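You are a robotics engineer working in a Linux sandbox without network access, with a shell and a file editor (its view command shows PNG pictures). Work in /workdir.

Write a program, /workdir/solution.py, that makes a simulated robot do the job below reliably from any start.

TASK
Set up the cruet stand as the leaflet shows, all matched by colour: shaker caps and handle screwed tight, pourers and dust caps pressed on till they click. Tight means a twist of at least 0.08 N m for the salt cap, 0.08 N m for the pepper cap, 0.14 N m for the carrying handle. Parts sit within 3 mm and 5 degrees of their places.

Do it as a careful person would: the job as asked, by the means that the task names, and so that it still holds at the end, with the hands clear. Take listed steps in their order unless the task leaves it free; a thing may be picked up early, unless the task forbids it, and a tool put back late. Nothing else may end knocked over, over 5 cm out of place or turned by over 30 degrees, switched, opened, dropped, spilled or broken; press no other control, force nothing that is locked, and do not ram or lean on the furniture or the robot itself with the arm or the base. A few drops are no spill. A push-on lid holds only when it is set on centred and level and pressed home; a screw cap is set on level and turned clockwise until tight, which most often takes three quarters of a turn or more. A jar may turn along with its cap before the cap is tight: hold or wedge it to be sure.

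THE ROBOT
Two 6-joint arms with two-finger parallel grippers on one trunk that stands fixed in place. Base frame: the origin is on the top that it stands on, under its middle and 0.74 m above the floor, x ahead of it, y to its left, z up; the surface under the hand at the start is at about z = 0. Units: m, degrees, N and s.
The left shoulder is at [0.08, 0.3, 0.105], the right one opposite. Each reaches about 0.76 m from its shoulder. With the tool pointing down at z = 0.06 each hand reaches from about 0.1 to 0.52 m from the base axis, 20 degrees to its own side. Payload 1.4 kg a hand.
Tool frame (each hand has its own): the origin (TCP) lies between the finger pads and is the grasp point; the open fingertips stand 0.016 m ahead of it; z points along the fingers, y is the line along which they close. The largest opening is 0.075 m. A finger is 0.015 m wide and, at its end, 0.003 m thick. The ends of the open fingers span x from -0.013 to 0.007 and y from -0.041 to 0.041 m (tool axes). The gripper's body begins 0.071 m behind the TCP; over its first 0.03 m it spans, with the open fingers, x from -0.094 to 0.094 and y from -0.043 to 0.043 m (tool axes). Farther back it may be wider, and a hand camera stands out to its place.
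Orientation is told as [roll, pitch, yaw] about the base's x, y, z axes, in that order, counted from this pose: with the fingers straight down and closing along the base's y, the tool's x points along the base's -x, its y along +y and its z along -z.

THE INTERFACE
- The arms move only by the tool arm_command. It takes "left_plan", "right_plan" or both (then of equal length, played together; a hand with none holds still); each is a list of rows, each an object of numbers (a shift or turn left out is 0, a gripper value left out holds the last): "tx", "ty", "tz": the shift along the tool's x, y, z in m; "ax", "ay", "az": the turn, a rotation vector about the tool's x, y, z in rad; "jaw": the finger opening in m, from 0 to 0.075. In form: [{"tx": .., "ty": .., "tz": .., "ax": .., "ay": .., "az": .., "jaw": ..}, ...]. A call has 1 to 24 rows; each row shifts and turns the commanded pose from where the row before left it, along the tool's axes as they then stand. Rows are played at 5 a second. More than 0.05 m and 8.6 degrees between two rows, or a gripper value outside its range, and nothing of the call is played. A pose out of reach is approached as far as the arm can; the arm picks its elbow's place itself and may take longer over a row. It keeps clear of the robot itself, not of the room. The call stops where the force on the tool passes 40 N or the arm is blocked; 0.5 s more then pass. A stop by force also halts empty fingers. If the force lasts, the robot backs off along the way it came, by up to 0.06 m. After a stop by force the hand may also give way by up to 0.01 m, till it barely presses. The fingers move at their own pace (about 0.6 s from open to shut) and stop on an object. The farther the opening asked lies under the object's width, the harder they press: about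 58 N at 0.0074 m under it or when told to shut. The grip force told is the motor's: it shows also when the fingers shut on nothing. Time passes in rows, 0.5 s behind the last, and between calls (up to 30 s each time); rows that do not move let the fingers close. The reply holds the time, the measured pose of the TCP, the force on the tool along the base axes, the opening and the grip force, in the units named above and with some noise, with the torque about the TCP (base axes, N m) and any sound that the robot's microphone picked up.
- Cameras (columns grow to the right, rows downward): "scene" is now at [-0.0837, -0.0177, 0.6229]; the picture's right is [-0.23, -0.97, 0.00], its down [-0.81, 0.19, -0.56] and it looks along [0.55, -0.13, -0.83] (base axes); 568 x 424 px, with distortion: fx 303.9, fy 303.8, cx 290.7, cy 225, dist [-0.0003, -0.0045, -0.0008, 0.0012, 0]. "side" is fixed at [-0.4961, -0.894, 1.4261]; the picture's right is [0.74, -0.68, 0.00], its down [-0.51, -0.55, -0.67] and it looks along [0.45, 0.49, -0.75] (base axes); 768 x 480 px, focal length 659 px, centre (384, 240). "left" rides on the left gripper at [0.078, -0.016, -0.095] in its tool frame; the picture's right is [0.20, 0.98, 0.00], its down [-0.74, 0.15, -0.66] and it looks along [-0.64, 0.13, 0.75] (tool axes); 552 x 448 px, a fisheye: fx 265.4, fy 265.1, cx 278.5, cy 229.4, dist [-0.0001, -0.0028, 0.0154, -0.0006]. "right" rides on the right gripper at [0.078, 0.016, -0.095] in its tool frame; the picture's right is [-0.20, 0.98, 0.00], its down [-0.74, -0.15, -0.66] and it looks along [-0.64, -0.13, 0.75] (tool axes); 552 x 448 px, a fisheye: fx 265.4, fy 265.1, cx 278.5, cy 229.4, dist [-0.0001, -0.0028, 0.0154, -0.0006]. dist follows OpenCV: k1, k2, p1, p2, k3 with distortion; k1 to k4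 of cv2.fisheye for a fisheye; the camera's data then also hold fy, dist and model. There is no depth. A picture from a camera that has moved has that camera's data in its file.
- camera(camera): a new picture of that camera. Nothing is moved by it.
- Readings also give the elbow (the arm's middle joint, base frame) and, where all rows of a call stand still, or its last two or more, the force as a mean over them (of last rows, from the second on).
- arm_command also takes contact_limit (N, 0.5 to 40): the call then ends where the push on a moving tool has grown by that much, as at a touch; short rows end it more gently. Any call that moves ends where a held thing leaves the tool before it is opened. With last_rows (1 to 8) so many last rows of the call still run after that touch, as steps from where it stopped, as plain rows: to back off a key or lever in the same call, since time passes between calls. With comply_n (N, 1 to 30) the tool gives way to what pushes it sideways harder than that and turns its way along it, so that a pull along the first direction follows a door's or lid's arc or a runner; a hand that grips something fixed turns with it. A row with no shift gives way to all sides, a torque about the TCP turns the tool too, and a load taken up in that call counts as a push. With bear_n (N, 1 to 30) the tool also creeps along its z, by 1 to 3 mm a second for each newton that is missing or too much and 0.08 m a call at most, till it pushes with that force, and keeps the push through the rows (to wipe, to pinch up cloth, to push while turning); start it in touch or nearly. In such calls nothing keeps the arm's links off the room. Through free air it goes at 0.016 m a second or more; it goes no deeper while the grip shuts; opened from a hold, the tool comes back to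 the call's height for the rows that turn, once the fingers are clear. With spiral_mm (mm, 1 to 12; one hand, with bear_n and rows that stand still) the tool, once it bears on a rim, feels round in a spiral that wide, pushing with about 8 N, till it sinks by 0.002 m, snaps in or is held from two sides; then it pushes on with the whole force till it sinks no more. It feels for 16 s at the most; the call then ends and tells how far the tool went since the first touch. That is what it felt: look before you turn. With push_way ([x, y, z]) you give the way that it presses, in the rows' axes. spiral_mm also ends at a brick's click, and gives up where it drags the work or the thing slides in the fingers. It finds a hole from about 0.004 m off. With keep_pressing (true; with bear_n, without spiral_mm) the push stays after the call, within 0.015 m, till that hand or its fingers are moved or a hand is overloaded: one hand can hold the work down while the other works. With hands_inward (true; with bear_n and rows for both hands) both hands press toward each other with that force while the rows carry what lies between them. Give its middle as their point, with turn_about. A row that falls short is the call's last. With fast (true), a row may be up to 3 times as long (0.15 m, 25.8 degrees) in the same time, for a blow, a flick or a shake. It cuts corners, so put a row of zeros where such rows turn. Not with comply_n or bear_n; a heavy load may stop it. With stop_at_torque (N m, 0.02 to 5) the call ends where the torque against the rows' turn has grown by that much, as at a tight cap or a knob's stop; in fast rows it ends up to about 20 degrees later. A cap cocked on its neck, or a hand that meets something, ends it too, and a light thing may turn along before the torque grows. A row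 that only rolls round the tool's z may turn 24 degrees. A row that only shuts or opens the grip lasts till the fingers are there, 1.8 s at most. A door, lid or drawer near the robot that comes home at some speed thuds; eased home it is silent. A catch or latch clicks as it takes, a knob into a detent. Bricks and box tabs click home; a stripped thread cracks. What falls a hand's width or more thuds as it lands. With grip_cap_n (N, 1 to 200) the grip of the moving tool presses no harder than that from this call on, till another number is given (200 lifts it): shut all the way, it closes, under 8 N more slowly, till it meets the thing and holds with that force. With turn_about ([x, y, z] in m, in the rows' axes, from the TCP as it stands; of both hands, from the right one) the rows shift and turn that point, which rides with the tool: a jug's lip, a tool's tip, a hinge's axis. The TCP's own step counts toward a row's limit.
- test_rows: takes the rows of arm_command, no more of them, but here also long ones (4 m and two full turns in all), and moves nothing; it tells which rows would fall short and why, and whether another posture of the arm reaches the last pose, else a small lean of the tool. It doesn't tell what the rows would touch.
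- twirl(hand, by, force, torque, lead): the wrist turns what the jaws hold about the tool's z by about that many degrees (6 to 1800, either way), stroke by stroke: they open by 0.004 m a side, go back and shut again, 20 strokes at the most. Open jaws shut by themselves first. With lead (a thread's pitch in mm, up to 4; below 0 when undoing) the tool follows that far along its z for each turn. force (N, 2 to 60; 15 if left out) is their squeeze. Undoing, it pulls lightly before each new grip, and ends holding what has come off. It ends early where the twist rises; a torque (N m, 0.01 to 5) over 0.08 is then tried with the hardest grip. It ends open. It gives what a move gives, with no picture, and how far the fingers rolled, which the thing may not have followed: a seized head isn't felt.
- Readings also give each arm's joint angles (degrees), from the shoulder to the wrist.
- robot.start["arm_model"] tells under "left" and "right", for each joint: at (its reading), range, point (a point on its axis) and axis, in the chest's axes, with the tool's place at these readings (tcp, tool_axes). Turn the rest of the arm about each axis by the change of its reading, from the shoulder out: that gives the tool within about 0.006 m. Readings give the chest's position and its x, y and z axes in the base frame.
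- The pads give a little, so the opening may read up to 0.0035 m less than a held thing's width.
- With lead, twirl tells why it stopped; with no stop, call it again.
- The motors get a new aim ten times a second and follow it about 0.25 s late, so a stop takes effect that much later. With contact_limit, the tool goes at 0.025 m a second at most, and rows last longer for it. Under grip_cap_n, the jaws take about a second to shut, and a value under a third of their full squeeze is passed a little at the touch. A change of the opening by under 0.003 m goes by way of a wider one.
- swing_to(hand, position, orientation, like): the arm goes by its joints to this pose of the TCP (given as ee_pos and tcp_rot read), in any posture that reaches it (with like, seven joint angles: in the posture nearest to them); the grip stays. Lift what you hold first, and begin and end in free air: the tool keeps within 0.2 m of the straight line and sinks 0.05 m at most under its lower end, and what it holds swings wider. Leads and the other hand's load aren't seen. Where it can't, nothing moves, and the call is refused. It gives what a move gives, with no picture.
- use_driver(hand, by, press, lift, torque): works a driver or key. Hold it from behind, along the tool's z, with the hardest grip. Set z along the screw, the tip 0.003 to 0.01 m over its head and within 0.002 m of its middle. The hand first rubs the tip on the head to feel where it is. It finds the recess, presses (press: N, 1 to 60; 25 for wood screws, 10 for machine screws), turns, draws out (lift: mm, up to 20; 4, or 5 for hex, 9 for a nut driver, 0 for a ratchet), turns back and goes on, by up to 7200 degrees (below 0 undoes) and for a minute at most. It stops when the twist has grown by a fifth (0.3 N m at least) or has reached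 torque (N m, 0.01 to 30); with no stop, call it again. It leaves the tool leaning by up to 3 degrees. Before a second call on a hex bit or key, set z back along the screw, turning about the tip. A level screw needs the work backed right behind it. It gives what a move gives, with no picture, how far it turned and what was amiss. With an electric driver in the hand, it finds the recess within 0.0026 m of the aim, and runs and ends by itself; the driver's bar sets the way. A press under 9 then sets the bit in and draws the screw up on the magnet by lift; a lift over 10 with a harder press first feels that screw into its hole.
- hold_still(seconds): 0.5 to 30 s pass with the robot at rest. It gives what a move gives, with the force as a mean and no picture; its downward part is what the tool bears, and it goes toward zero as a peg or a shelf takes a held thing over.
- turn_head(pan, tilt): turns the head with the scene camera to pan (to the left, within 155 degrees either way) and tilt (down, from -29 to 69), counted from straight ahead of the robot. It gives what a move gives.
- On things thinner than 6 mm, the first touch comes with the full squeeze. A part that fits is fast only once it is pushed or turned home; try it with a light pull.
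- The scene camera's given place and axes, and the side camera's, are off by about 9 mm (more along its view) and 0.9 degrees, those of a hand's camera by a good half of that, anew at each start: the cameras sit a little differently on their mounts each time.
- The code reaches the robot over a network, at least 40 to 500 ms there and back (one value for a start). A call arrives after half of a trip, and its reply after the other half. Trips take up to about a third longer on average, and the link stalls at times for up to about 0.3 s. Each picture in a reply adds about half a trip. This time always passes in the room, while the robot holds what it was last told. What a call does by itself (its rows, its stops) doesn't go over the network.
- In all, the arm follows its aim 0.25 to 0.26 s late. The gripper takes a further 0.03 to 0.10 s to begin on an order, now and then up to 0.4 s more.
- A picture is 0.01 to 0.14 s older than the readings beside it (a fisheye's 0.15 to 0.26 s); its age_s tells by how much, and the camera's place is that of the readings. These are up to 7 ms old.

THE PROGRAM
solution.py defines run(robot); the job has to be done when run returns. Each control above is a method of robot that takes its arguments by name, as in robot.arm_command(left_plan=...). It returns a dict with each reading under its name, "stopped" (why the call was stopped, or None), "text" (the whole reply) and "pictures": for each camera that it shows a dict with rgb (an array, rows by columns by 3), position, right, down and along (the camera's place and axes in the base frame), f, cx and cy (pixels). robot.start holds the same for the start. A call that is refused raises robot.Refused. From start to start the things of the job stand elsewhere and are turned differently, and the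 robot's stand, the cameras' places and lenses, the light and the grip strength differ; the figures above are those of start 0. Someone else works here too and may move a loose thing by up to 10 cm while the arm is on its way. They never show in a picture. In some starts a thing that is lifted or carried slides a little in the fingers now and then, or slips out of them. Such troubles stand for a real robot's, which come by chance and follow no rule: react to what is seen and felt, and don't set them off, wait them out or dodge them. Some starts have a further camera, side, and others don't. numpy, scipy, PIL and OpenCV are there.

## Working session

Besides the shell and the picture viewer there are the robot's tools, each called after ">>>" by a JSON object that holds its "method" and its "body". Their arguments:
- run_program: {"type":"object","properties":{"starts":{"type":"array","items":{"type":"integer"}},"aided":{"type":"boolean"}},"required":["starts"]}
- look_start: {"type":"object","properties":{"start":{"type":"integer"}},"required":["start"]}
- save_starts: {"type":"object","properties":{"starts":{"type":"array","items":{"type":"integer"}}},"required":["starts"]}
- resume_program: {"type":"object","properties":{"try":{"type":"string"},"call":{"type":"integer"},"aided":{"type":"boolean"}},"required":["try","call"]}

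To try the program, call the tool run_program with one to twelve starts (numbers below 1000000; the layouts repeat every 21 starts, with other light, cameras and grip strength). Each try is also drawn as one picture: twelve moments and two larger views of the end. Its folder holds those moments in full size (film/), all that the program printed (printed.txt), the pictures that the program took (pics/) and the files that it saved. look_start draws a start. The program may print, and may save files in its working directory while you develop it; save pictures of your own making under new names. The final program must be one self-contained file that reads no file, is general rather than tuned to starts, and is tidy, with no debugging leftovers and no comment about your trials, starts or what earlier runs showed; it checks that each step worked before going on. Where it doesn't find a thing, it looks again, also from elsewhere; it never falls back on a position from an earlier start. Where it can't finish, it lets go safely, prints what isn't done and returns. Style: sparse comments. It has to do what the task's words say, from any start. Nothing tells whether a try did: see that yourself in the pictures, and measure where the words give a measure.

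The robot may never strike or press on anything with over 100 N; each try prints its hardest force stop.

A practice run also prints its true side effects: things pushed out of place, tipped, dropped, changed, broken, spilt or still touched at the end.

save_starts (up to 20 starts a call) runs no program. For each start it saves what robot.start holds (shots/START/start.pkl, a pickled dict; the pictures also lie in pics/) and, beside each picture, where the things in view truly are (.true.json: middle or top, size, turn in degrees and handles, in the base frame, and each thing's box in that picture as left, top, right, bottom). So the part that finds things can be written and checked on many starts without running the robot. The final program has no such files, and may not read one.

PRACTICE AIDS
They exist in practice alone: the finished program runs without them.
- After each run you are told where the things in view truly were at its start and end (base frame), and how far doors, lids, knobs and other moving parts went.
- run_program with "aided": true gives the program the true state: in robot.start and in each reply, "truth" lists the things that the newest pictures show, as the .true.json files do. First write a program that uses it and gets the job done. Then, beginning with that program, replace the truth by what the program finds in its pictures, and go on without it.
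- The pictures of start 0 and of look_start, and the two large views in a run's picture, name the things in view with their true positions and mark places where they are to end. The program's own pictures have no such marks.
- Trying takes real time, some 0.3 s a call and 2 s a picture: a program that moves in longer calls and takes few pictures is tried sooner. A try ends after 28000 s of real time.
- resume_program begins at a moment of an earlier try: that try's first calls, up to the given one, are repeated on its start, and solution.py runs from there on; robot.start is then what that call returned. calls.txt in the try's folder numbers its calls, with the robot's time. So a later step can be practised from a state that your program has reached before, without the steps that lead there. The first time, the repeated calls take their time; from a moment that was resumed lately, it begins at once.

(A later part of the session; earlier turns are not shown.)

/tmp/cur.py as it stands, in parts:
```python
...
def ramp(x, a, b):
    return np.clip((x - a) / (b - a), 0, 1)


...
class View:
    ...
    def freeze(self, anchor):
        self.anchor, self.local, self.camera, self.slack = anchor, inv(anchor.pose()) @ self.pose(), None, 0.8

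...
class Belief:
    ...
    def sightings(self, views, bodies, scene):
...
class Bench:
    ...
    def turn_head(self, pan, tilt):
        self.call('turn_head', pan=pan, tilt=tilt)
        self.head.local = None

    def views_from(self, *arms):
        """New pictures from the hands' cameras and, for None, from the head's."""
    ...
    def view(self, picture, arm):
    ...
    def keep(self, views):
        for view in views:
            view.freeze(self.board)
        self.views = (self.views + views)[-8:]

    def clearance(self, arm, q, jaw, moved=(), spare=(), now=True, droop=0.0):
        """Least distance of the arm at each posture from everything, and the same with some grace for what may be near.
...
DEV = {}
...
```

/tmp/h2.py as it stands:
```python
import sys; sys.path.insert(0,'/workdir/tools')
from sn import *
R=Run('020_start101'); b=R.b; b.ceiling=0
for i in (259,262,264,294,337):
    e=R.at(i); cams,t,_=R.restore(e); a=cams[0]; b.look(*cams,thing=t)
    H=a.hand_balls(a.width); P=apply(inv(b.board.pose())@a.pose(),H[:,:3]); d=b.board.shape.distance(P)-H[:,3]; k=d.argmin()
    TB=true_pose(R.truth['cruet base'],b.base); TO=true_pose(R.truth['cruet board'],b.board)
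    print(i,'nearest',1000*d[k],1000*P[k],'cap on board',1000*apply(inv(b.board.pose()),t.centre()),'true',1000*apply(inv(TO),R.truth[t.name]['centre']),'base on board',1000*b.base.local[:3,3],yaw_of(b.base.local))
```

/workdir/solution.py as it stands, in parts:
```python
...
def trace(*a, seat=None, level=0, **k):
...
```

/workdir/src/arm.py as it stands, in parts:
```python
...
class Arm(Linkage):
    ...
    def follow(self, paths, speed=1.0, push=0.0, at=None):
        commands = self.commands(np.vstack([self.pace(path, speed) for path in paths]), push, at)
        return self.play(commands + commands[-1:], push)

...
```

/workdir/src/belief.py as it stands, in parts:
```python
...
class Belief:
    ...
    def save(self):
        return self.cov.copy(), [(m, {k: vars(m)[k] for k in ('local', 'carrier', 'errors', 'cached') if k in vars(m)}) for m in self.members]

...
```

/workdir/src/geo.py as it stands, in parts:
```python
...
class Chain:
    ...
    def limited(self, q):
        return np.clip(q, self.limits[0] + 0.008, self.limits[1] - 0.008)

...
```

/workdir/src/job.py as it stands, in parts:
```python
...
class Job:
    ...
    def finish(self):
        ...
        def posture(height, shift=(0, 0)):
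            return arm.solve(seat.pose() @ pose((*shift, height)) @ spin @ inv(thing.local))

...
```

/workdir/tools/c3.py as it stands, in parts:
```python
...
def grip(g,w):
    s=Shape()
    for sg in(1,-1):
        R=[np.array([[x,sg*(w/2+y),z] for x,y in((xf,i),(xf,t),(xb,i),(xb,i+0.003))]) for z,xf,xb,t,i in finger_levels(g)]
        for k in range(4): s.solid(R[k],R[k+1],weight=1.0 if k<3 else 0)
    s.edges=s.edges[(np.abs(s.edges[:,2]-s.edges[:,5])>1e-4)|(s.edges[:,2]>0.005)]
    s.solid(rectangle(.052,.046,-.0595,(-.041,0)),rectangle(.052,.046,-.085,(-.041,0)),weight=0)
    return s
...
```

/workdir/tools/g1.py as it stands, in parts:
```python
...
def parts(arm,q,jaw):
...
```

```bash
cd /workdir; cat src/dev.py; cat tools/h2.py tools/f1.sh tools/e; free -m; ls runs | tail -30
```

```text
# ---- development only
import pickle, re, os, traceback


class Logged:
    def __init__(s, robot):
        s.r = robot; s.start = robot.start; s.Refused = robot.Refused; s.log = [('start', {}, packed(robot.start))]; s.truth = {}; s.note(robot.start); s.t = 0

    def note(s, r):
        for t in r.get('truth', []): s.truth[t['name']] = t
        s.t = r.get('time_s', getattr(s, 't', 0)); s.last = r if 'time_s' in r else s.last

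    def __getattr__(s, name):
        def f(**k):
            try:
                r = getattr(s.r, name)(**k)
            except s.Refused as e:
                s.log.append((name, k, {'refused': str(e)})); print('REFUSED', name, e); raise
            s.log.append((name, k, packed(r))); s.note(r); odd(name, r)
            return r
        return f

    def save(s):
        pickle.dump(s.log, open('log.pkl', 'wb'))


def packed(r):
    r = dict(r)
    if 'pictures' in r: r['pictures'] = {c: dict(p, rgb=cv2.imencode('.png', p['rgb'])[1]) for c, p in r['pictures'].items()}
    return r


def errors(job, truth):
    b = job.bench
    if not b.base.known(): return 'no base'
    B, out = b.base.pose(), []
    TB = true_pose(truth['cruet base'], b.base) if 'cruet base' in truth else None
    for t in job.finder.things:
        tag = ''.join(w[0] for w in t.name.split()) + t.name[-1] + ('*' if t in job.finder.sure else ':')
        if not t.known(): out.append(tag + '--'); continue
        if t.name not in truth or TB is None: out.append(tag + '%.2f' % t.fit); continue
        d = 1000 * norm(apply(inv(B), t.centre()) - apply(inv(TB), truth[t.name]['centre'])); dt = tilt_of(t.pose()) - truth[t.name]['tilt']
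        out.append(f"{tag}{d:.0f}" + (f"/t{dt:.0f}" if abs(dt) > 6 else ''))
    return ' '.join(out)


np.set_printoptions(suppress=True, precision=2, linewidth=220)


def true_pose(t, body):
    tilt, yaw = t.get('tilt', 0), t['yaw']
    if 'base' in t['name'] or 'board' in t['name']:
        return pose((t['centre'][0], t['centre'][1], t['foot_top_z'][0]), rotz(yaw + 90))
    R = rotz(yaw) @ (rotx(tilt) if 'handle' in t['name'] else roty(tilt))
    if 'cap' in t['name'] and 8 < tilt < 45 and t['centre'][2] < 0.025: R = roty(-tilt)
    return pose(np.array(t['centre']) - R @ body.shape.middle, R)


def from_truth(job, truth):
    b = job.bench
    b.board.put(true_pose(truth['cruet board'], b.board), spread(8, 0.5, 0.05, 1))
    b.base.put(true_pose(truth['cruet base'], b.base), spread(1, 0.2, 0.05, 0.5), b.board)
    for s in job.seats:
        t = s.thing; T = true_pose(truth[t.name], t)
        t.put(T, spread(5, 0.2, 0.1, 5) if tilt_of(T) < 1 or tilt_of(T) > 179 else spread(5, 3, 8, 10), b.board)


DEV = {}


def odd(name, r):
    if name == 'camera': return
    lines = [l for l in r['text'].split('\n') if not re.match(r'(time_s|left_|right_|chest|head pan|truth|(left|right) joints allow|stops so far|heard)', l) and l.strip()]
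    if lines or r['stopped'] or r.get('heard'): trace('   TEXT', (r['stopped'] or ' / '.join(lines))[:110], r.get('heard') or '')


def trace(*a, seat=None, level=0, **k):
    if 'robot' not in DEV: return
    r = DEV['robot']; extra = ''
    if 'finder' in k:
        b = k['finder'].bench; extra = errors(DEV['job'], r.truth) + ' cpu%.0f' % time.process_time()
        r.log[-1][2]['overlay'] = [(s.body.name, s.uv.astype(np.float32), s.judge().support, s.filled, s.share) for s in b.belief.sightings(b.views[-1:], b.scene(), b.scene())]
    if seat and not seat.thing.known(): seat = None
    if seat and seat.thing.name in r.truth and (seat.host.name in r.truth or seat.host.name == 'base'):
        m = seat.miss(); t, h = r.truth[seat.thing.name], r.truth[seat.host.name if seat.host.name != 'base' else 'cruet base']
        H = true_pose(dict(h, tilt=0), seat.host); S = H @ seat.local
        d = (np.array(t['centre']) - apply(S, seat.thing.shape.middle)) * 1000
        e = (seat.thing.centre() - apply(seat.pose(), seat.thing.shape.middle)) * 1000
        extra = f"| est {e.round(1)} t{tilt_of(m):.1f} y{yaw_of(m):.1f} true {d.round(0)} t{t['tilt']} y{wrap(t['yaw'] - h['yaw']):.0f}"
    elif seat:
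        m = seat.miss(); extra = f"| est {(m[:3, 3] * 1000).round(1)} t{tilt_of(m):.1f} y{yaw_of(m):.1f}"
    print(f"[{len(r.log) - 1} {r.t:.0f}s]", *[np.round(x, 1) if isinstance(x, (np.ndarray, float)) else x for x in a], extra, file=DEV['out'], flush=True)


def hook(robot):
    DEV['robot'] = robot = Logged(robot); DEV['out'] = open('trace.txt', 'w'); depth = [0]
    look = Bench.look
    print('env', {k: v for k, v in os.environ.items() if 'THREAD' in k}, file=DEV['out'])

    def plain(x):
        if isinstance(x, (Body, Linkage)): return ('member', x.belief.members.index(x))
        if isinstance(x, Grip): return ('grip', vars(x))
        if isinstance(x, (list, tuple)): return ('list', [plain(y) for y in x])
        return ('raw', x)

    def record(cls, name):
        f = getattr(cls, name)

        def g(self, *a, **k):
            if not depth[0]:
                robot.log[-1][2].setdefault('events', []).append((cls.__name__, name, plain(self) if cls is Body else plain(a[0].grip) if cls is Job else None, plain(a), {n: plain(v) for n, v in k.items()}))
            depth[0] += 1
            try: return f(self, *a, **k)
            finally: depth[0] -= 1
        setattr(cls, name, g)

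    def logged_look(self, *cameras, **k):
        out = look(self, *cameras, **k); log = robot.log
        for k, view in enumerate(self.views[-len(cameras):]):
            mine = [s for s in out if s.view is view]
            log[len(log) - len(cameras) + k][2]['overlay'] = [(s.body.name, s.uv.astype(np.float32), s.support, s.filled, s.share) for s in mine]
            if quality(mine) < 0.42: trace('   POOR VIEW', k, '%.2f' % quality(mine))
        return out
    Bench.look = logged_look
    for cls, names in ((Job, ('attach', 'detach')), (Body, ('loosen', 'put')), (Bench, ('look', 'views_from'))):
        for name in names: record(cls, name)
    return robot
"""board bias after the logged survey"""
from f1 import *
for run in sys.argv[1:]:
    L=load(run); truth={}
    end=([i for i,x in enumerate(L) if x[0]=='turn_head']+[22,22])[1:][0]
    end=[i for i,x in enumerate(L) if x[0]=='turn_head' and i>12][0]
    for n,k,r in L[:end]:
        for t in r.get('truth',[]): truth[t['name']]=t
    class Rp:
        start=L[0][2]; i=0
        def camera(s,camera): return L[s.i][2] if s.i else L[1+(camera=='right')][2]
    r=Rp(); job=Job(r); b=job.bench; job.clear_hands=lambda:None; job.prepare(); out=[]
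    for r.i in range(3,end):
        n,k,rep=L[r.i]
        if n=='turn_head': b.head.local=None
        if 'left_ee_pos' in rep: [a.take(rep) for a in b.arms]
        if n=='camera' and L[r.i+1][0]!='camera':
            arm={'left':b.arms[0],'right':b.arms[1]}.get(k['camera'])
            view=b.views_from(arm)[0]; job.finder.examine(view,arm is not None)
            out.append('%.1f'%(1000*b.base.local[0,3]-40))
    print(run[9:],*out,'|',errors(job,truth),flush=True)
(python3 f1.py 017_start{23,25,26,28,31} > /tmp/a.txt &  python3 f1.py 017_start{34,37,38} 014_start{3,4,6} > /tmp/b.txt; wait); cat /tmp/a.txt /tmp/b.txt | awk '/==/{if(l)print l; printf "%s ",$2; l=""; next} {l=$0; printf "%s ", $NF} END{print l}' | cut -c1-220
#!/bin/sh
cd /workdir/tools; { echo "from ed import *"; cat; } | python3 -
               total        used        free      shared  buff/cache   available
Mem:            3984         384        3115          13         736        3600
Swap:              0           0           0
019_start63
019_start64
019_start67
019_start68
019_start72
019_start74
019_start79
019_start80
020_start100
020_start101
020_start88
020_start89
020_start92
020_start93
020_start95
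020_start97
020_start98
020_start99
021_start105
021_start106
021_start107
021_start112
021_start115
021_start117
021_start119
021_start120
021_start122
021_start123
021_start124
021_start125
```

```bash
cd /workdir/tools; cat ed.py; cat f1.py; cat h3.py; (time python3 h2.py 021_start{105,106,107,115,117,120,122,123,124,125}) > /tmp/h2_before.txt 2>&1; cat /tmp/h2_before.txt
```

```text
def sub(f,a,b,n=1):
    p=f'/workdir/src/{f}.py'; s=open(p).read(); assert s.count(a)>=1,(f,a); open(p,'w').write(s.replace(a,b) if n==0 else s.replace(a,b,n))
def cut(f,a,b,new):
    p=f'/workdir/src/{f}.py'; s=open(p).read(); i=s.index(a); j=s.index(b,i); open(p,'w').write(s[:i]+new+s[j:])
"""finder on logged survey views: f1.py [-v] RUN..."""
import os
os.environ['OPENBLAS_NUM_THREADS']='1'
from u import *
draw=dots
use('geo','vision','parts','belief','arm','bench','things','plan','find','job','dev')
cv2.setNumThreads(1); time.sleep=lambda s:None
V=[a[2:] for a in sys.argv if a.startswith('-v')]
def trace(*a,**k):
    if V and V[0] in ' '.join(map(str,a)): print(*[np.round(x) if isinstance(x,np.ndarray) and np.abs(x).max(initial=0)>5 else x for x in a])
SHOW=[int(x) for a in sys.argv if a.startswith('-s') for x in a[2:].split(',')]; ims=[]
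def overlay(job,view,rgb,arm,S=1.0):
    im=cv2.resize(bright(rgb,.8),None,fx=S,fy=S,interpolation=cv2.INTER_CUBIC); b=job.bench
    for s in b.belief.sightings([view],b.scene(),b.scene()): draw(im,s.uv,(0,255,255) if plausible(s.judge()) else (255,0,255),S,.8)
    if arm: im=im[::-1,::-1]
    return np.pad(im,((0,int(450*S)-len(im)),(0,int(570*S)-im.shape[1]),(0,0)))
if __name__=='__main__':
  for run in [a for a in sys.argv[1:] if a[0]!='-']:
    L=load(run); truth={}
    end=([i for i,x in enumerate(L) if x[0]=='turn_head']+[22,22])[2]
    for n,k,r in L[:end]:
        for t in r.get('truth',[]): truth[t['name']]=t
    class Rp:
        start=L[0][2]; i=0
        def camera(s,camera): return L[s.i][2] if s.i else L[1+(camera=='right')][2]
    r=Rp(); job=Job(r); b=job.bench; job.clear_hands=lambda:None; job.prepare(); t0=time.process_time(); print('==',run)
    for r.i in range(3,end):
        n,k,rep=L[r.i]
        if n=='turn_head': b.head.local=None
        if 'left_ee_pos' in rep: [a.take(rep) for a in b.arms]
        if n=='camera' and L[r.i+1][0]!='camera':
            arm={'left':b.arms[0],'right':b.arms[1]}.get(k['camera'])
            view=b.views_from(arm)[0]; job.finder.examine(view,arm is not None)
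            if r.i in SHOW: ims.append(overlay(job,view,rep['pictures'][k['camera']]['rgb'],arm))
            print(r.i,k['camera'],'%.0fs'%(time.process_time()-t0),errors(job,truth))
  if ims: tile(ims,3)
"""check_hold on snapshots in the current code, with and without a simulated slide: h3.py SLIDE_MM RUN.."""
from sn import *
import sys
slide=float(sys.argv[1])/1000; step=int(os.environ.get('STEP',1)); n=bad=0
for run in sys.argv[2:]:
    R=Run('020_start'+run); k=0
    for e in R.S:
        cams,thing,guesses=R.restore(e)
        if thing is None or not isinstance(thing.carrier,Arm) or not guesses or thing.name not in R.truth: continue
        if run=='99' and e['i']>800 and slide: continue
        k+=1
        if k%step: continue
        arm=thing.carrier; others=cams[1:]
        if abs(slide)>0.65*thing.shape.high[2] or slide<0 and not others: continue
        def once(s):
            R.restore(e); down=unit(-arm.pose()[2,:3]*(1,0,1)); thing.local=pose(-s*down)@thing.local; before=thing.local
            try: R.job.check_hold(arm,*others); note=''
            except Trouble as t: note='TROUBLE'
            return before,thing.local,note,R.err(thing)
        b0,a0,n0,e0=once(0)
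        mid=lambda L:apply(L,thing.shape.middle)
        if not slide:
            d=1000*norm(mid(a0)-mid(b0)); n+=1
            if d>3 or n0: bad+=1; print(run,e['i'],thing.name,len(cams),'moved %.1f rot %.1f'%(d,gap(a0,b0)[1]),'err',e0[0].round(1),'%.1f'%e0[1],n0,flush=True)
        else:
            b1,a1,n1,e1=once(slide); d=1000*norm(mid(a1)-mid(a0)); n+=1
            if d>2.5 or n1: bad+=1; print(run,e['i'],thing.name,len(cams),'off %.1f rot %.1f'%(d,gap(a0,a1)[1]),n1,flush=True)
print(bad,'of',n)
105 0.4 0.7 0.8 0.7 0.9 1.0 1.0 | oct*2 vct*2 ssr*1 psr*2 opr*0 vpr*2 scp*2 pcp*2 odcp*3 vdcp*2 che*6
106 -0.2 0.1 0.5 0.5 0.5 0.6 | oct*1 vct*2 ssr*2 psr*2 opr*2 vpr*2 scp*2 pcp*2 odcp*2 vdcp*3 che*4
107 0.3 0.1 | oct:2 vct:2 ssr:1 psr:2 opr:1 vpr:1 scp:1 pcp:1 odcp:2 vdcp:2 che:--
115 -0.0 0.3 0.4 0.6 0.5 0.6 0.5 | oct*2 vct*3 ssr*1 psr*1 opr*1 vpr*2 scp*1 pcp*1 odcp*2 vdcp*2 che*4
117 0.4 0.7 0.7 0.5 0.4 0.4 | oct*1 vct*2 ssr*1 psr*1 opr*1 vpr*2 scp*2 pcp*2 odcp*2 vdcp*2 che*9
120 -0.1 0.2 0.5 0.5 0.6 | oct*1 vct*2 ssr*1 psr*2 opr*2 vpr*2 scp*1 pcp*2 odcp*3 vdcp*2 che*16
122 0.4 0.2 0.1 0.0 0.3 0.3 | oct*1 vct*3 ssr*0 psr*1 opr*2 vpr*3 scp*1 pcp*1 odcp*1 vdcp*2 che*5
123 5.1 5.4 5.6 5.6 5.6 5.9 5.9 | oct*2 vct*2 ssr*1 psr*1 opr*2 vpr*2 scp*2 pcp*0 odcp*2 vdcp*2 che*3
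124 -0.1 0.6 0.8 0.8 0.7 0.9 0.9 | oct*1 vct*2 ssr*1 psr*1 opr*1 vpr*2 scp*2 pcp*1 odcp*3 vdcp*2 che*4
125 0.4 0.6 0.9 0.9 0.8 0.9 1.0 1.3 1.2 1.3 1.4 | oct*1 vct*2 ssr*1 psr*1 opr*2 vpr*2 scp*2 pcp:2 odcp*1 vdcp*1 che*5

real	2m36.646s
user	2m34.906s
sys	0m1.621s
```

```bash
cd /workdir/tools; cp -r /workdir/src /workdir/old/src_021b; ./e <<'E'
sub('vision',"g = (c[:, 2:] - c[:, :-2]) / np.sqrt(c[:, 1:-1].mean(-1, keepdims=True) / 100 + 0.25)","g = (c[:, 2:] - c[:, :-2]) / (c[:, 1:-1].mean(-1, keepdims=True) / 100 + 0.1) ** 0.6")
sub('vision',"dark = grey * ramp(light + 0.5 * np.clip(-cold - 0.3, 0, 0.6), -0.25, -0.65)","dark = grey * ramp(light + 0.5 * np.clip(-cold - 0.3, 0, 0.6) + 1.5 * np.clip(-cold - 0.9, 0, 1), -0.25, -0.65)")
sub('job',"if not -0.0045 < arm.width - arm.grip.width < 0.003:","if not -0.0045 < arm.width - arm.grip.width < 0.003 + 0.2 * (arm.grip.span - arm.grip.width) * bool(arm.grip.period):")
sub('bench',"self.things, self.views = [], []\n        self.ceiling, self.fitting = self.CEILING, None","self.things, self.ceiling, self.fitting = [], self.CEILING, None")
sub('bench',"        self.keep(views)\n","")
cut('bench',"    def keep(self, views):","    def clearance(","")
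sub('find',"self.sure, self.fresh = set(), list(bench.arms)","self.sure, self.fresh, self.views = set(), list(bench.arms), []")
sub('find',"        bench.views = []\n","")
sub('find',"bench.views[","self.views[",0)
sub('find',"belief.sightings(bench.views, ","belief.sightings(self.views, ")
sub('find',"if not bench.views:","if not self.views:")
sub('find',"        bench.keep([view])\n","        view.freeze(bench.board)\n        self.views = self.views[-7:] + [view]\n")
sub('find',"        bench.turn_head(0, 60)\n\n    def lost","        bench.turn_head(0, 60)\n        self.views = []\n\n    def lost")
sub('dev',"b.belief.sightings(b.views[-1:]","b.belief.sightings(k['finder'].views[-1:]")
sub('dev',"        for k, view in enumerate(self.views[-len(cameras):]):","        for k, view in enumerate(DEV['views']):")
sub('dev',"    Bench.look = logged_look\n","    Bench.look = logged_look\n    views_from = Bench.views_from\n    def vf(self, *a):\n        DEV['views'] = views_from(self, *a); return DEV['views']\n    Bench.views_from = vf\n")
E
grep -n "views" /workdir/src/find.py; grep -n "\.views\b" *.py | cut -c1-160; (time python3 h2.py 021_start{105,106,107,115,117}) > /tmp/h2_a.txt 2>&1 & python3 h2.py 021_start{120,122,123,124,125} > /tmp/h2_b.txt 2>&1; wait; cat /tmp/h2_a.txt /tmp/h2_b.txt
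```

```text
62:        self.sure, self.fresh, self.views = set(), list(bench.arms), []
73:            self.examine(bench.views_from(camera)[0], camera is not None)
81:        self.views = []
104:                eyes = [view.pose()[:3, 3] for view in self.views[-1:] if visits[thing]]
129:        if not self.views:
140:            if by_hand and s.body in self.things and convincing(s) and belief.sightings(self.views, [s.body], bench.scene()):
143:        self.views = self.views[-7:] + [view]
180:            sightings = belief.align(self.views[-4:] + [view], [thing], bench.scene())
f7.py:30:    G=b.base.pose()@inv(true_pose(truth['cruet base'],b.base)); f.sure=set(); b.views=[]; out=[]
r0.py:21:    q=[sum(s.support*s.w.sum() for s in S if s.view is v)/sum(s.w.sum() for s in S if s.view is v) for v in b.views[-len(cams):]]
replay.py:36:                    cb(job,r.i,b.views[-len(a):],S,truth)
105 0.4 0.6 0.7 0.6 0.9 0.9 1.1 | oct*2 vct*2 ssr*1 psr*2 opr*2 vpr*2 scp:-- pcp*2 odcp*2 vdcp*2 che*8
106 -0.1 0.1 0.6 0.7 0.7 0.8 | oct*1 vct*2 ssr*2 psr*2 opr*2 vpr*3 scp*2 pcp*2 odcp*2 vdcp*3 che*4
107 0.3 0.1 | oct:2 vct:2 ssr:1 psr:2 opr:1 vpr:1 scp:1 pcp:1 odcp:2 vdcp:2 che:--
115 0.0 0.3 0.4 0.5 0.7 0.8 0.6 | oct*2 vct*3 ssr*1 psr*1 opr*1 vpr*2 scp*1 pcp*1 odcp*2 vdcp*2 che*13
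117 0.4 0.7 0.7 0.6 0.5 0.5 | oct*1 vct*2 ssr*1 psr*1 opr*1 vpr*2 scp*2 pcp*2 odcp*2 vdcp*2 che*9

real	1m20.978s
user	1m18.975s
sys	0m1.254s
120 -0.1 0.2 0.5 0.5 0.6 | oct*1 vct*2 ssr*1 psr*2 opr*2 vpr*2 scp*1 pcp*2 odcp*3 vdcp*2 che*14
122 0.5 0.2 0.1 0.0 0.3 0.3 | oct*1 vct*3 ssr*1 psr*2 opr*2 vpr*3 scp*1 pcp*1 odcp*1 vdcp*2 che*4
123 5.1 5.3 5.5 5.5 5.5 5.8 5.8 | oct*2 vct*2 ssr*2 psr*1 opr*2 vpr*1 scp*2 pcp*0 odcp*2 vdcp*2 che*3
124 -0.0 0.7 0.8 0.8 0.9 1.1 1.0 | oct*1 vct*2 ssr*1 psr*1 opr*2 vpr*2 scp*2 pcp*1 odcp*3 vdcp*2 che*4
125 0.4 0.7 0.9 0.9 0.8 1.0 0.9 1.1 1.1 1.3 1.5 | oct*1 vct*2 ssr*1 psr*3 opr*2 vpr*2 scp*2 pcp*2 odcp*1 vdcp*1 che*11
```

```bash
cd /workdir/tools; python3 f1.py "-vsalt cap" 021_start105 2>&1 | cut -c1-200 | head -70
```

```text
== 021_start105
      try salt cap [210. 166.  20.] t0 0.78 [0.83]
      try salt cap [210. 166.  20.] t180 0.78 [0.85]
      try salt cap [206. 164.  27.] t29 0.71 [0.81]
      try salt cap [ 229. -248.   20.] t0 0.45 [0.48]
      try salt cap [ 229. -249.   20.] t180 0.47 [0.52]
      try salt cap [206. 164.  29.] t90 0.58 [0.75]
10 scene 4s oct:102 vct:107 ssr:106 psr:179 opr:293 vpr:285 scp:212 pcp:210 odcp:278 vdcp:273 che:409/t92
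12 left 8s oct*103 vct*107 ssr*106 psr*179 opr*294 vpr*283 scp:213 pcp:213 odcp:278 vdcp:275 che:410/t92
14 left 9s oct*103 vct*107 ssr*106 psr*179 opr*294 vpr*283 scp:213 pcp:213 odcp:278 vdcp:275 che:--
17 right 11s oct*103 vct*107 ssr*106 psr*179 opr*294 vpr*286 scp:213 pcp:213 odcp:279 vdcp*274 che:--
19 right 13s oct*103 vct*107 ssr*106 psr*179 opr*294 vpr*286 scp:213 pcp*212 odcp:279 vdcp*274 che*464
      try salt cap [227. 162.  19.] t0 -0.08 [-0.06]
      try salt cap [333.  72.  43.] t29 -0.32 [-0.37 -0.37 -0.25 -0.11]
      try salt cap [ 81. 216.  17.] t90 0.29 [0.58]
      try salt cap [ 74. 215.   8.] t0 -0.06 [0.07]
      try salt cap [563. 136.   8.] t0 -0.02 []
      try salt cap [563. 136.   8.] t180 -0.04 []
      try salt cap [528. 148.  23.] t34 0.20 [0.34]
22 left 14s oct*103 vct*107 ssr*106 psr*179 opr*294 vpr*286 scp:-- pcp*211 odcp*276 vdcp*274 che*464
      try salt cap [347.  19.  46.] t1 -0.16 [-0.19 -0.14]
      try salt cap [342.  18.  55.] t30 0.03 [-0.23 -0.15  0.34]
      try salt cap [346.  19.  47.] t180 -0.03 [-0.07  0.07]
      try salt cap [249. 130.  19.] t0 -0.21 [-0.05 -0.34]
      try salt cap [349.  35.  54.] t25 -0.19 [ 0.05 -0.21 -0.15]
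      try salt cap [ 82. 219.   7.] t0 -0.20 [-0.48 -0.11]
24 left 14s oct*103 vct*107 ssr*106 psr*179 opr*293 vpr*286 scp:-- pcp*211 odcp*278 vdcp*274 che*464
      try salt cap [232. 158.  19.] t0 0.43 [-0.06  0.64  0.85]
      try salt cap [232. 158.  19.] t180 0.40 [0.24 0.33 0.83]
      try salt cap [228. 156.  26.] t27 0.11 [-0.06 -0.01  0.81]
      try salt cap [229. 157.  29.] t90 0.14 [0.06 0.19 0.72]
      try salt cap [507. 148.  19.] t0 -0.11 [-0.25 -0.2   0.21]
      try salt cap [507. 148.  19.] t180 -0.10 [-0.26 -0.14  0.31]
28 scene 15s oct*103 vct*107 ssr*106 psr*179 opr*293 vpr*286 scp:213 pcp*211 odcp*278 vdcp*274 che*462
      try salt cap [231. 159.  19.] t0 0.43 [-0.06  0.64  0.84]
      try salt cap [387.  75.  47.] t0 -0.31 [-0.24 -0.36]
      try salt cap [338. 116.  19.] t0 -0.32 [-0.41 -0.36 -0.19 -0.32]
31 left 16s oct*103 vct*107 ssr*106 psr*179 opr*293 vpr*286 scp:213 pcp*211 odcp*278 vdcp*274 che*462
      try salt cap [232. 159.  19.] t0 0.43 [-0.06  0.64  0.84]
      try salt cap [449.  48.  55.] t29 -0.15 [ 0.01 -0.21 -0.14]
      try salt cap [456.  39.  47.] t0 -0.29 [-0.13 -0.36 -0.25]
      try salt cap [456.  39.  47.] t180 -0.16 [-0.09 -0.13 -0.14]
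33 left 17s oct*103 vct*107 ssr*106 psr*179 opr*293 vpr*286 scp:213 pcp*211 odcp*278 vdcp*274 che*462
      try salt cap [232. 159.  19.] t0 0.71 [0.63 0.85]
      try salt cap [439.  51.  47.] t0 -0.31 [-0.14 -0.38 -0.3  -0.35]
      try salt cap [441.  52.  47.] t180 -0.11 [-0.04 -0.1  -0.1  -0.11]
      try salt cap [416.  69.  40.] t30 -0.39 [-0.16 -0.35 -0.37 -0.33]
      try salt cap [516. 141.  32.] t30 -0.04 [ 0.14 -0.15  0.09]
      try salt cap [352.  74.  48.] t180 -0.10 [-0.03 -0.3   0.02  0.09]
      try salt cap [353.  73.  48.] t0 -0.10 [-0.1  -0.   -0.28 -0.18]
36 left 18s oct*103 vct*107 ssr:-- psr*179 opr*293 vpr*286 scp:213 pcp*211 odcp*278 vdcp*274 che*462
      try salt cap [232. 158.  19.] t0 0.75 [0.82 0.7 ]
      try salt cap [232. 158.  19.] t0 0.76 [0.83 0.7 ]
      try salt cap [228. 156.  27.] t28 0.71 [0.81 0.71]
      try salt cap [231. 158.  19.] t180 0.72 [0.82 0.68]
      try salt cap [  77. -216.    7.] t0 0.12 [0.15 0.23]
      try salt cap [224. 156.  30.] t86 0.51 [0.68 0.58]
      try salt cap [  80. -217.   16.] t90 0.27 [0.47 0.45]
40 scene 20s oct*103 vct*107 ssr:-- psr*179 opr*293 vpr*286 scp:213 pcp*211 odcp*278 vdcp*274 che*462
      try salt cap [232. 159.  19.] t0 0.80 [0.7  0.88]
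      try salt cap [232. 159.  19.] t0 0.79 [0.7  0.87]
      try salt cap [232. 159.  19.] t180 0.77 [0.69 0.87]
      try salt cap [263.  88.  27.] t24 -0.27 [-0.43 -0.44 -0.43 -0.25  0.48]
      try salt cap [105. 181.   7.] t0 -0.16 [-0.23 -0.  ]
44 right 21s oct*103 vct*107 ssr:-- psr*179 opr*293 vpr*286 scp:213 pcp*211 odcp*278 vdcp*274 che*462
      try salt cap [231. 159.  19.] t0 0.85 [0.7  0.87 0.87]
      try salt cap [232. 159.  19.] t0 0.85 [0.7  0.88 0.87]
      try salt cap [232. 159.  19.] t180 0.84 [0.7  0.87 0.9 ]
      try salt cap [111. 170.   7.] t180 -0.15 [-0.23 -0.03 -0.01]
      try salt cap [106. 182.   7.] t0 -0.12 [-0.21 -0.03 -0.04]
```

```bash
cd /workdir/tools; cat u.py | head -60; head -30 /workdir/runs/021_start105/trace.txt | cut -c1-200
```

```text
"""offline helpers on the current sources"""
import sys,pickle,glob,time,os
def use(*names):
    src=''.join(open(f'/workdir/src/{n}.py').read() for n in names)
    open('/tmp/cur.py','w').write(src); exec(compile(src,'/tmp/cur.py','exec'),sys._getframe(1).f_globals)
import numpy as np,cv2
np.set_printoptions(suppress=True,linewidth=220,precision=2)
def load(run):
    L=pickle.load(open(glob.glob(f'/workdir/runs/{run}*/log.pkl')[0] if not os.path.exists(f'/workdir/runs/{run}/log.pkl') else f'/workdir/runs/{run}/log.pkl','rb'))
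    for n,k,r in L:
        for p in r.get('pictures',{}).values(): p['rgb']=cv2.imdecode(p['rgb'],-1)
    return L
def bright(rgb,g=.7): return (255*(np.asarray(rgb)[:,:,2::-1]/255.)**g).astype(np.uint8)
def tile(ims,cols,size=None,name='out/m.png'):
    if size: ims=[cv2.resize(i,size,interpolation=cv2.INTER_AREA) for i in ims]
    ims=list(ims)
    while len(ims)%cols: ims.append(ims[0]*0)
    cv2.imwrite('/workdir/'+name,np.vstack([np.hstack(ims[i:i+cols]) for i in range(0,len(ims),cols)]))
def dots(im,uv,col,scale,r=.9):
    for p in uv:
        if np.all(np.abs(p)<5000): cv2.circle(im,(int((p[0]+.5)*scale*16-8),int((p[1]+.5)*scale*16-8)),int(r*16),col,-1,cv2.LINE_AA,4)
import json
def truths(n):
    T={}
    for m in (n,n+21,n-21):
        for f in glob.glob(f'/workdir/shots/{m}/pics/*.true.json'):
            j=json.load(open(f))
            for x in (j if isinstance(j,list) else j['things']): T.setdefault(x['name'],x)
    return T
class Still:
    def __init__(s,n): s.start=pickle.load(open(f'/workdir/shots/{n}/start.pkl','rb'))
env {'OPENBLAS_NUM_THREADS': '1', 'OMP_NUM_THREADS': '1'}
[10 15s] base 0.87 
[10 15s] base 0.87 
[10 15s]       try oil cruet [477.6 114.   71. ] t0 0.77 [0.8] 
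[10 15s]       try oil cruet [510.4 123.1  32.7] t92 0.43 [0.6] 
[10 15s]       try vinegar cruet [ 425.4 -198.    71. ] t0 0.79 [0.8] 
[10 15s]       try vinegar cruet [ 422.7 -196.5   71. ] t0 0.75 [0.8] 
[10 15s]       try vinegar cruet [ 464.7 -218.    33.6] t91 0.44 [0.6] 
[10 15s]       try vinegar cruet [ 436.  -202.5   34.2] t91 0.34 [0.5] 
[10 15s]       try salt shaker [347.5 129.5  47. ] t0 0.73 [0.8] 
[10 15s]       try salt shaker [365.1 136.3  30.9] t90 0.53 [0.7] 
[10 15s]       try salt shaker [  45.  -203.3   35. ] t0 -0.16 [-0.1] 
[10 15s]       try salt shaker [ 45.7 213.4  35. ] t0 -0.17 [-0.1] 
[10 15s]       try pepper shaker [ 382.6 -267.7   47. ] t0 0.74 [0.8] 
[10 15s]       try pepper shaker [ 397.1 -276.2   30.5] t91 0.62 [0.8] 
[10 15s]       try pepper shaker [  49.1 -212.3   35. ] t0 0.20 [0.3] 
[10 15s]       try pepper shaker [351.4 675.5  35. ] t0 0.27 [0.5] 
[10 15s]       try pepper shaker [ 45.7 213.4  35. ] t0 0.11 [0.2] 
[10 15s]       try pepper shaker [  51.8 -230.2   18.7] t90 0.35 [0.7] 
[10 15s]       try oil pourer [471.5 291.2  39. ] t0 0.64 [0.7] 
[10 15s]       try oil pourer [467.5 289.6  25. ] t90 0.61 [0.8] 
[10 15s]       try oil pourer [ 401.9 -629.    27. ] t0 0.18 [0.3] 
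[10 15s]       try oil pourer [ 496.  -634.2   12.9] t90 -0.02 [0.2] 
[10 15s]       try oil pourer [ 398.2 -634.4   12.9] t90 0.08 [0.4] 
[10 15s]       try vinegar pourer [ 468.8 -350.    39. ] t0 0.62 [0.7] 
[10 15s]       try vinegar pourer [ 468.4 -350.    25. ] t90 0.55 [0.7] 
[10 15s]       try vinegar pourer [338.6 479.8  13. ] t90 0.39 [0.6] 
[10 15s]       try vinegar pourer [306.8 542.3  27. ] t0 0.38 [0.5] 
[10 15s]       try vinegar pourer [345.6 481.7  27. ] t0 0.38 [0.4] 
[10 15s]       try vinegar pourer [312.1 548.7  13. ] t90 0.25 [0.5] 
```

```bash
cd /workdir/tools; ./e <<'E'
sub('bench',"""        arm.follow(paths, 0.7 if arm.load else 1.0)
        for again in (True, False):
            off = np.degrees(np.abs(arm.posture() - paths[-1][-1]).max())
""","""        arm.follow(paths, 0.7 if arm.load else 1.0)
        error = arm.error(paths[-1][-1])
        goal = arm.chain.limited(paths[-1][-1] - error) + error
        for again in (True, False):
            off = np.degrees(np.abs(arm.posture() - goal).max())
""")
sub('bench',"arm.follow([np.array([arm.posture(), paths[-1][-1]])], 0.4)","arm.follow([np.array([arm.posture(), goal])], 0.4)")
sub('job',"""            except Trouble as trouble:
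                print(f'{seat.thing.name}: {trouble}')
""","""            except Exception as trouble:
                print(f'{seat.thing.name}: {trouble}')
                isinstance(trouble, Trouble) or traceback.print_exc()  # trace(
""")
sub('job',"""                break
            except Trouble as trouble:
                print(trouble)
        undone""","""                break
            except Exception as trouble:
                print(trouble)
        undone""")
cut('main',"    except Trouble as trouble:","        robot.save()","""    except Exception as trouble:
        print(trouble)
        traceback.print_exc()  # trace(
    job.finish()
""")
sub('main',"        robot.save()","    robot.save()")
E
cat /workdir/src/main.py
cat > /workdir/final.sh <<'E'
#!/bin/sh
cd /workdir/src && cat head.py geo.py vision.py parts.py belief.py arm.py bench.py things.py plan.py find.py job.py main.py | grep -v 'trace(' > /workdir/solution.py
E
chmod +x /workdir/final.sh
cat > /workdir/src/head.py <<'E'
"""Sets up the cruet stand: shakers, their caps, cruets, pourers, dust caps and the carrying handle, in that order.

The outlines of all parts are fitted to the camera pictures, which also corrects the arms' readings. One hand
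carries each part while the other watches it go in, and each step is checked by sight, sound or the wrist's lag.
"""
E
cd /workdir; ./final.sh; python3 -m pyflakes solution.py 2>&1 | head; python3 -m py_compile solution.py && wc solution.py; awk '{ if (length($0)>140) n++ } END {print n}' solution.py; awk '{print length($0)}' solution.py | sort -n | tail -5; grep -n "#" solution.py
```

```text
def run(robot):
    cv2.setNumThreads(1)
    robot = hook(robot)  # trace(
    job = Job(robot)
    DEV['job'] = job  # trace(
    try:
        job.work()
    except Exception as trouble:
        print(trouble)
        traceback.print_exc()  # trace(
    job.finish()
    robot.save()  # trace(
python3.13: No module named pyflakes
  2200  13372 108848 solution.py
17
146
146
150
155
179
18:# ---- Geometry
173:# ---- Pictures and outlines
387:# ---- Shapes of the things and the robot, in mm
477:# ---- What is known of the arms, the cameras and the things
796:# ---- Moving an arm
1004:# ---- The robot at its table: looking, and finding free ways
1290:# ---- The parts, the ways to hold them and their seats
1397:# ---- Choosing a grasp
1522:# ---- Finding the things
1812:# ---- The job
1937:    # Grasping
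2043:    # Fitting
```

```bash
cd /workdir; ./final.sh; python3 -m py_compile solution.py && wc solution.py; cat > tools/lint.py <<'E'
"""unused names in the final build"""
import ast,re,collections
src=open('/workdir/solution.py').read(); tree=ast.parse(src)
for f in ast.walk(tree):
    if isinstance(f,ast.FunctionDef):
        st=set(); ld=set()
        for n in ast.walk(f):
            if isinstance(n,ast.Name): (st if isinstance(n.ctx,ast.Store) else ld).add(n.id)
        args={a.arg for a in f.args.args+f.args.kwonlyargs}
        u=(st|args)-ld-{'_','self'}
        if u: print('local',f.name,u)
words=collections.Counter(re.findall(r'[A-Za-z_]\w*',src))
print('once:',[n.name for n in ast.walk(tree) if isinstance(n,(ast.FunctionDef,ast.ClassDef)) and words[n.name]<2])
print('globals once:',[t.id for n in tree.body if isinstance(n,ast.Assign) for tt in n.targets for t in ast.walk(tt) if isinstance(t,ast.Name) and words[t.id]<2])
sa=set();la=set()
for n in ast.walk(tree):
    if isinstance(n,ast.Attribute): (sa if isinstance(n.ctx,ast.Store) else la).add(n.attr)
print('attrs never read:',sa-la)
import builtins
defined={n.id for n in ast.walk(tree) if isinstance(n,ast.Name) and isinstance(n.ctx,ast.Store)}|{n.name for n in ast.walk(tree) if isinstance(n,(ast.FunctionDef,ast.ClassDef,ast.ExceptHandler))}|{a.arg for a in ast.walk(tree) if isinstance(a,ast.arg)}|{(a.asname or a.name) for a in ast.walk(tree) if isinstance(a,ast.alias)}
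print('undefined:',{n.id for n in ast.walk(tree) if isinstance(n,ast.Name)}-defined-set(dir(builtins)))
for i,l in enumerate(src.split('\n')):
    if len(l)>140: print(i+1,len(l),l.strip()[:60])
E
python3 tools/lint.py
```

```text
  2200  13372 108848 solution.py
local handle_sketches {'thing'}
once: ['twist']
globals once: []
attrs never read: set()
undefined: set()
254 142 x, y = [cv2.Sobel(self.rgb, cv2.CV_32F, *d) / 8 / np.sqrt(se
691 142 return self.cov.copy(), [(m, {k: vars(m)[k] for k in ('local
924 146 steps = [max(gap(a, b)[0] / 0.04, gap(a, b)[1] / 7, np.degre
1125 145 obstacles = [(b.shape, poses.get(b, b.pose()), b in spare or
1160 143 clear = self.clearance(arm, q, jaw, droop=0.012)[0] >= np.mi
1251 142 cost = 6 * hidden.mean(1) + 2.5 * np.abs(np.log(norm(target 
1258 142 R = rotz(random.uniform(0, 360, n)) @ roty(90 + np.clip(elev
1260 141 q, margins = arm.chain.ik(pose(eyes, R @ roty(random.uniform
1325 141 'pourer': (pourer_shape, grips((21, 23), STEEP, 10, 26) + as
1327 144 'handle': (handle_shape, grips((100, 85), (60, 70, 80, 90), 
1328 144 + grips((176,), range(-30, 71, 10), 30, 6, 180, 0, 52, cost=
1421 144 cost[ok] = np.where(hard > 0.0008 - 0.002 * leeway, strain +
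1615 155 spots = [vec(x, side * y, 0.03) for x, y in ((0.25, 0.45), (
1627 179 yield from self.visit(apply(thing.pose(), thing.skin[::len(t
1651 150 doubtful = [thing for thing in self.things if not thing.know
1666 146 felts = [(apply(seat.local, vec(0.008, 0, 0)), seat.thing.co
2001 143 slides = [way * slide for slide in (0.005, 0.015, 0.025) for
```

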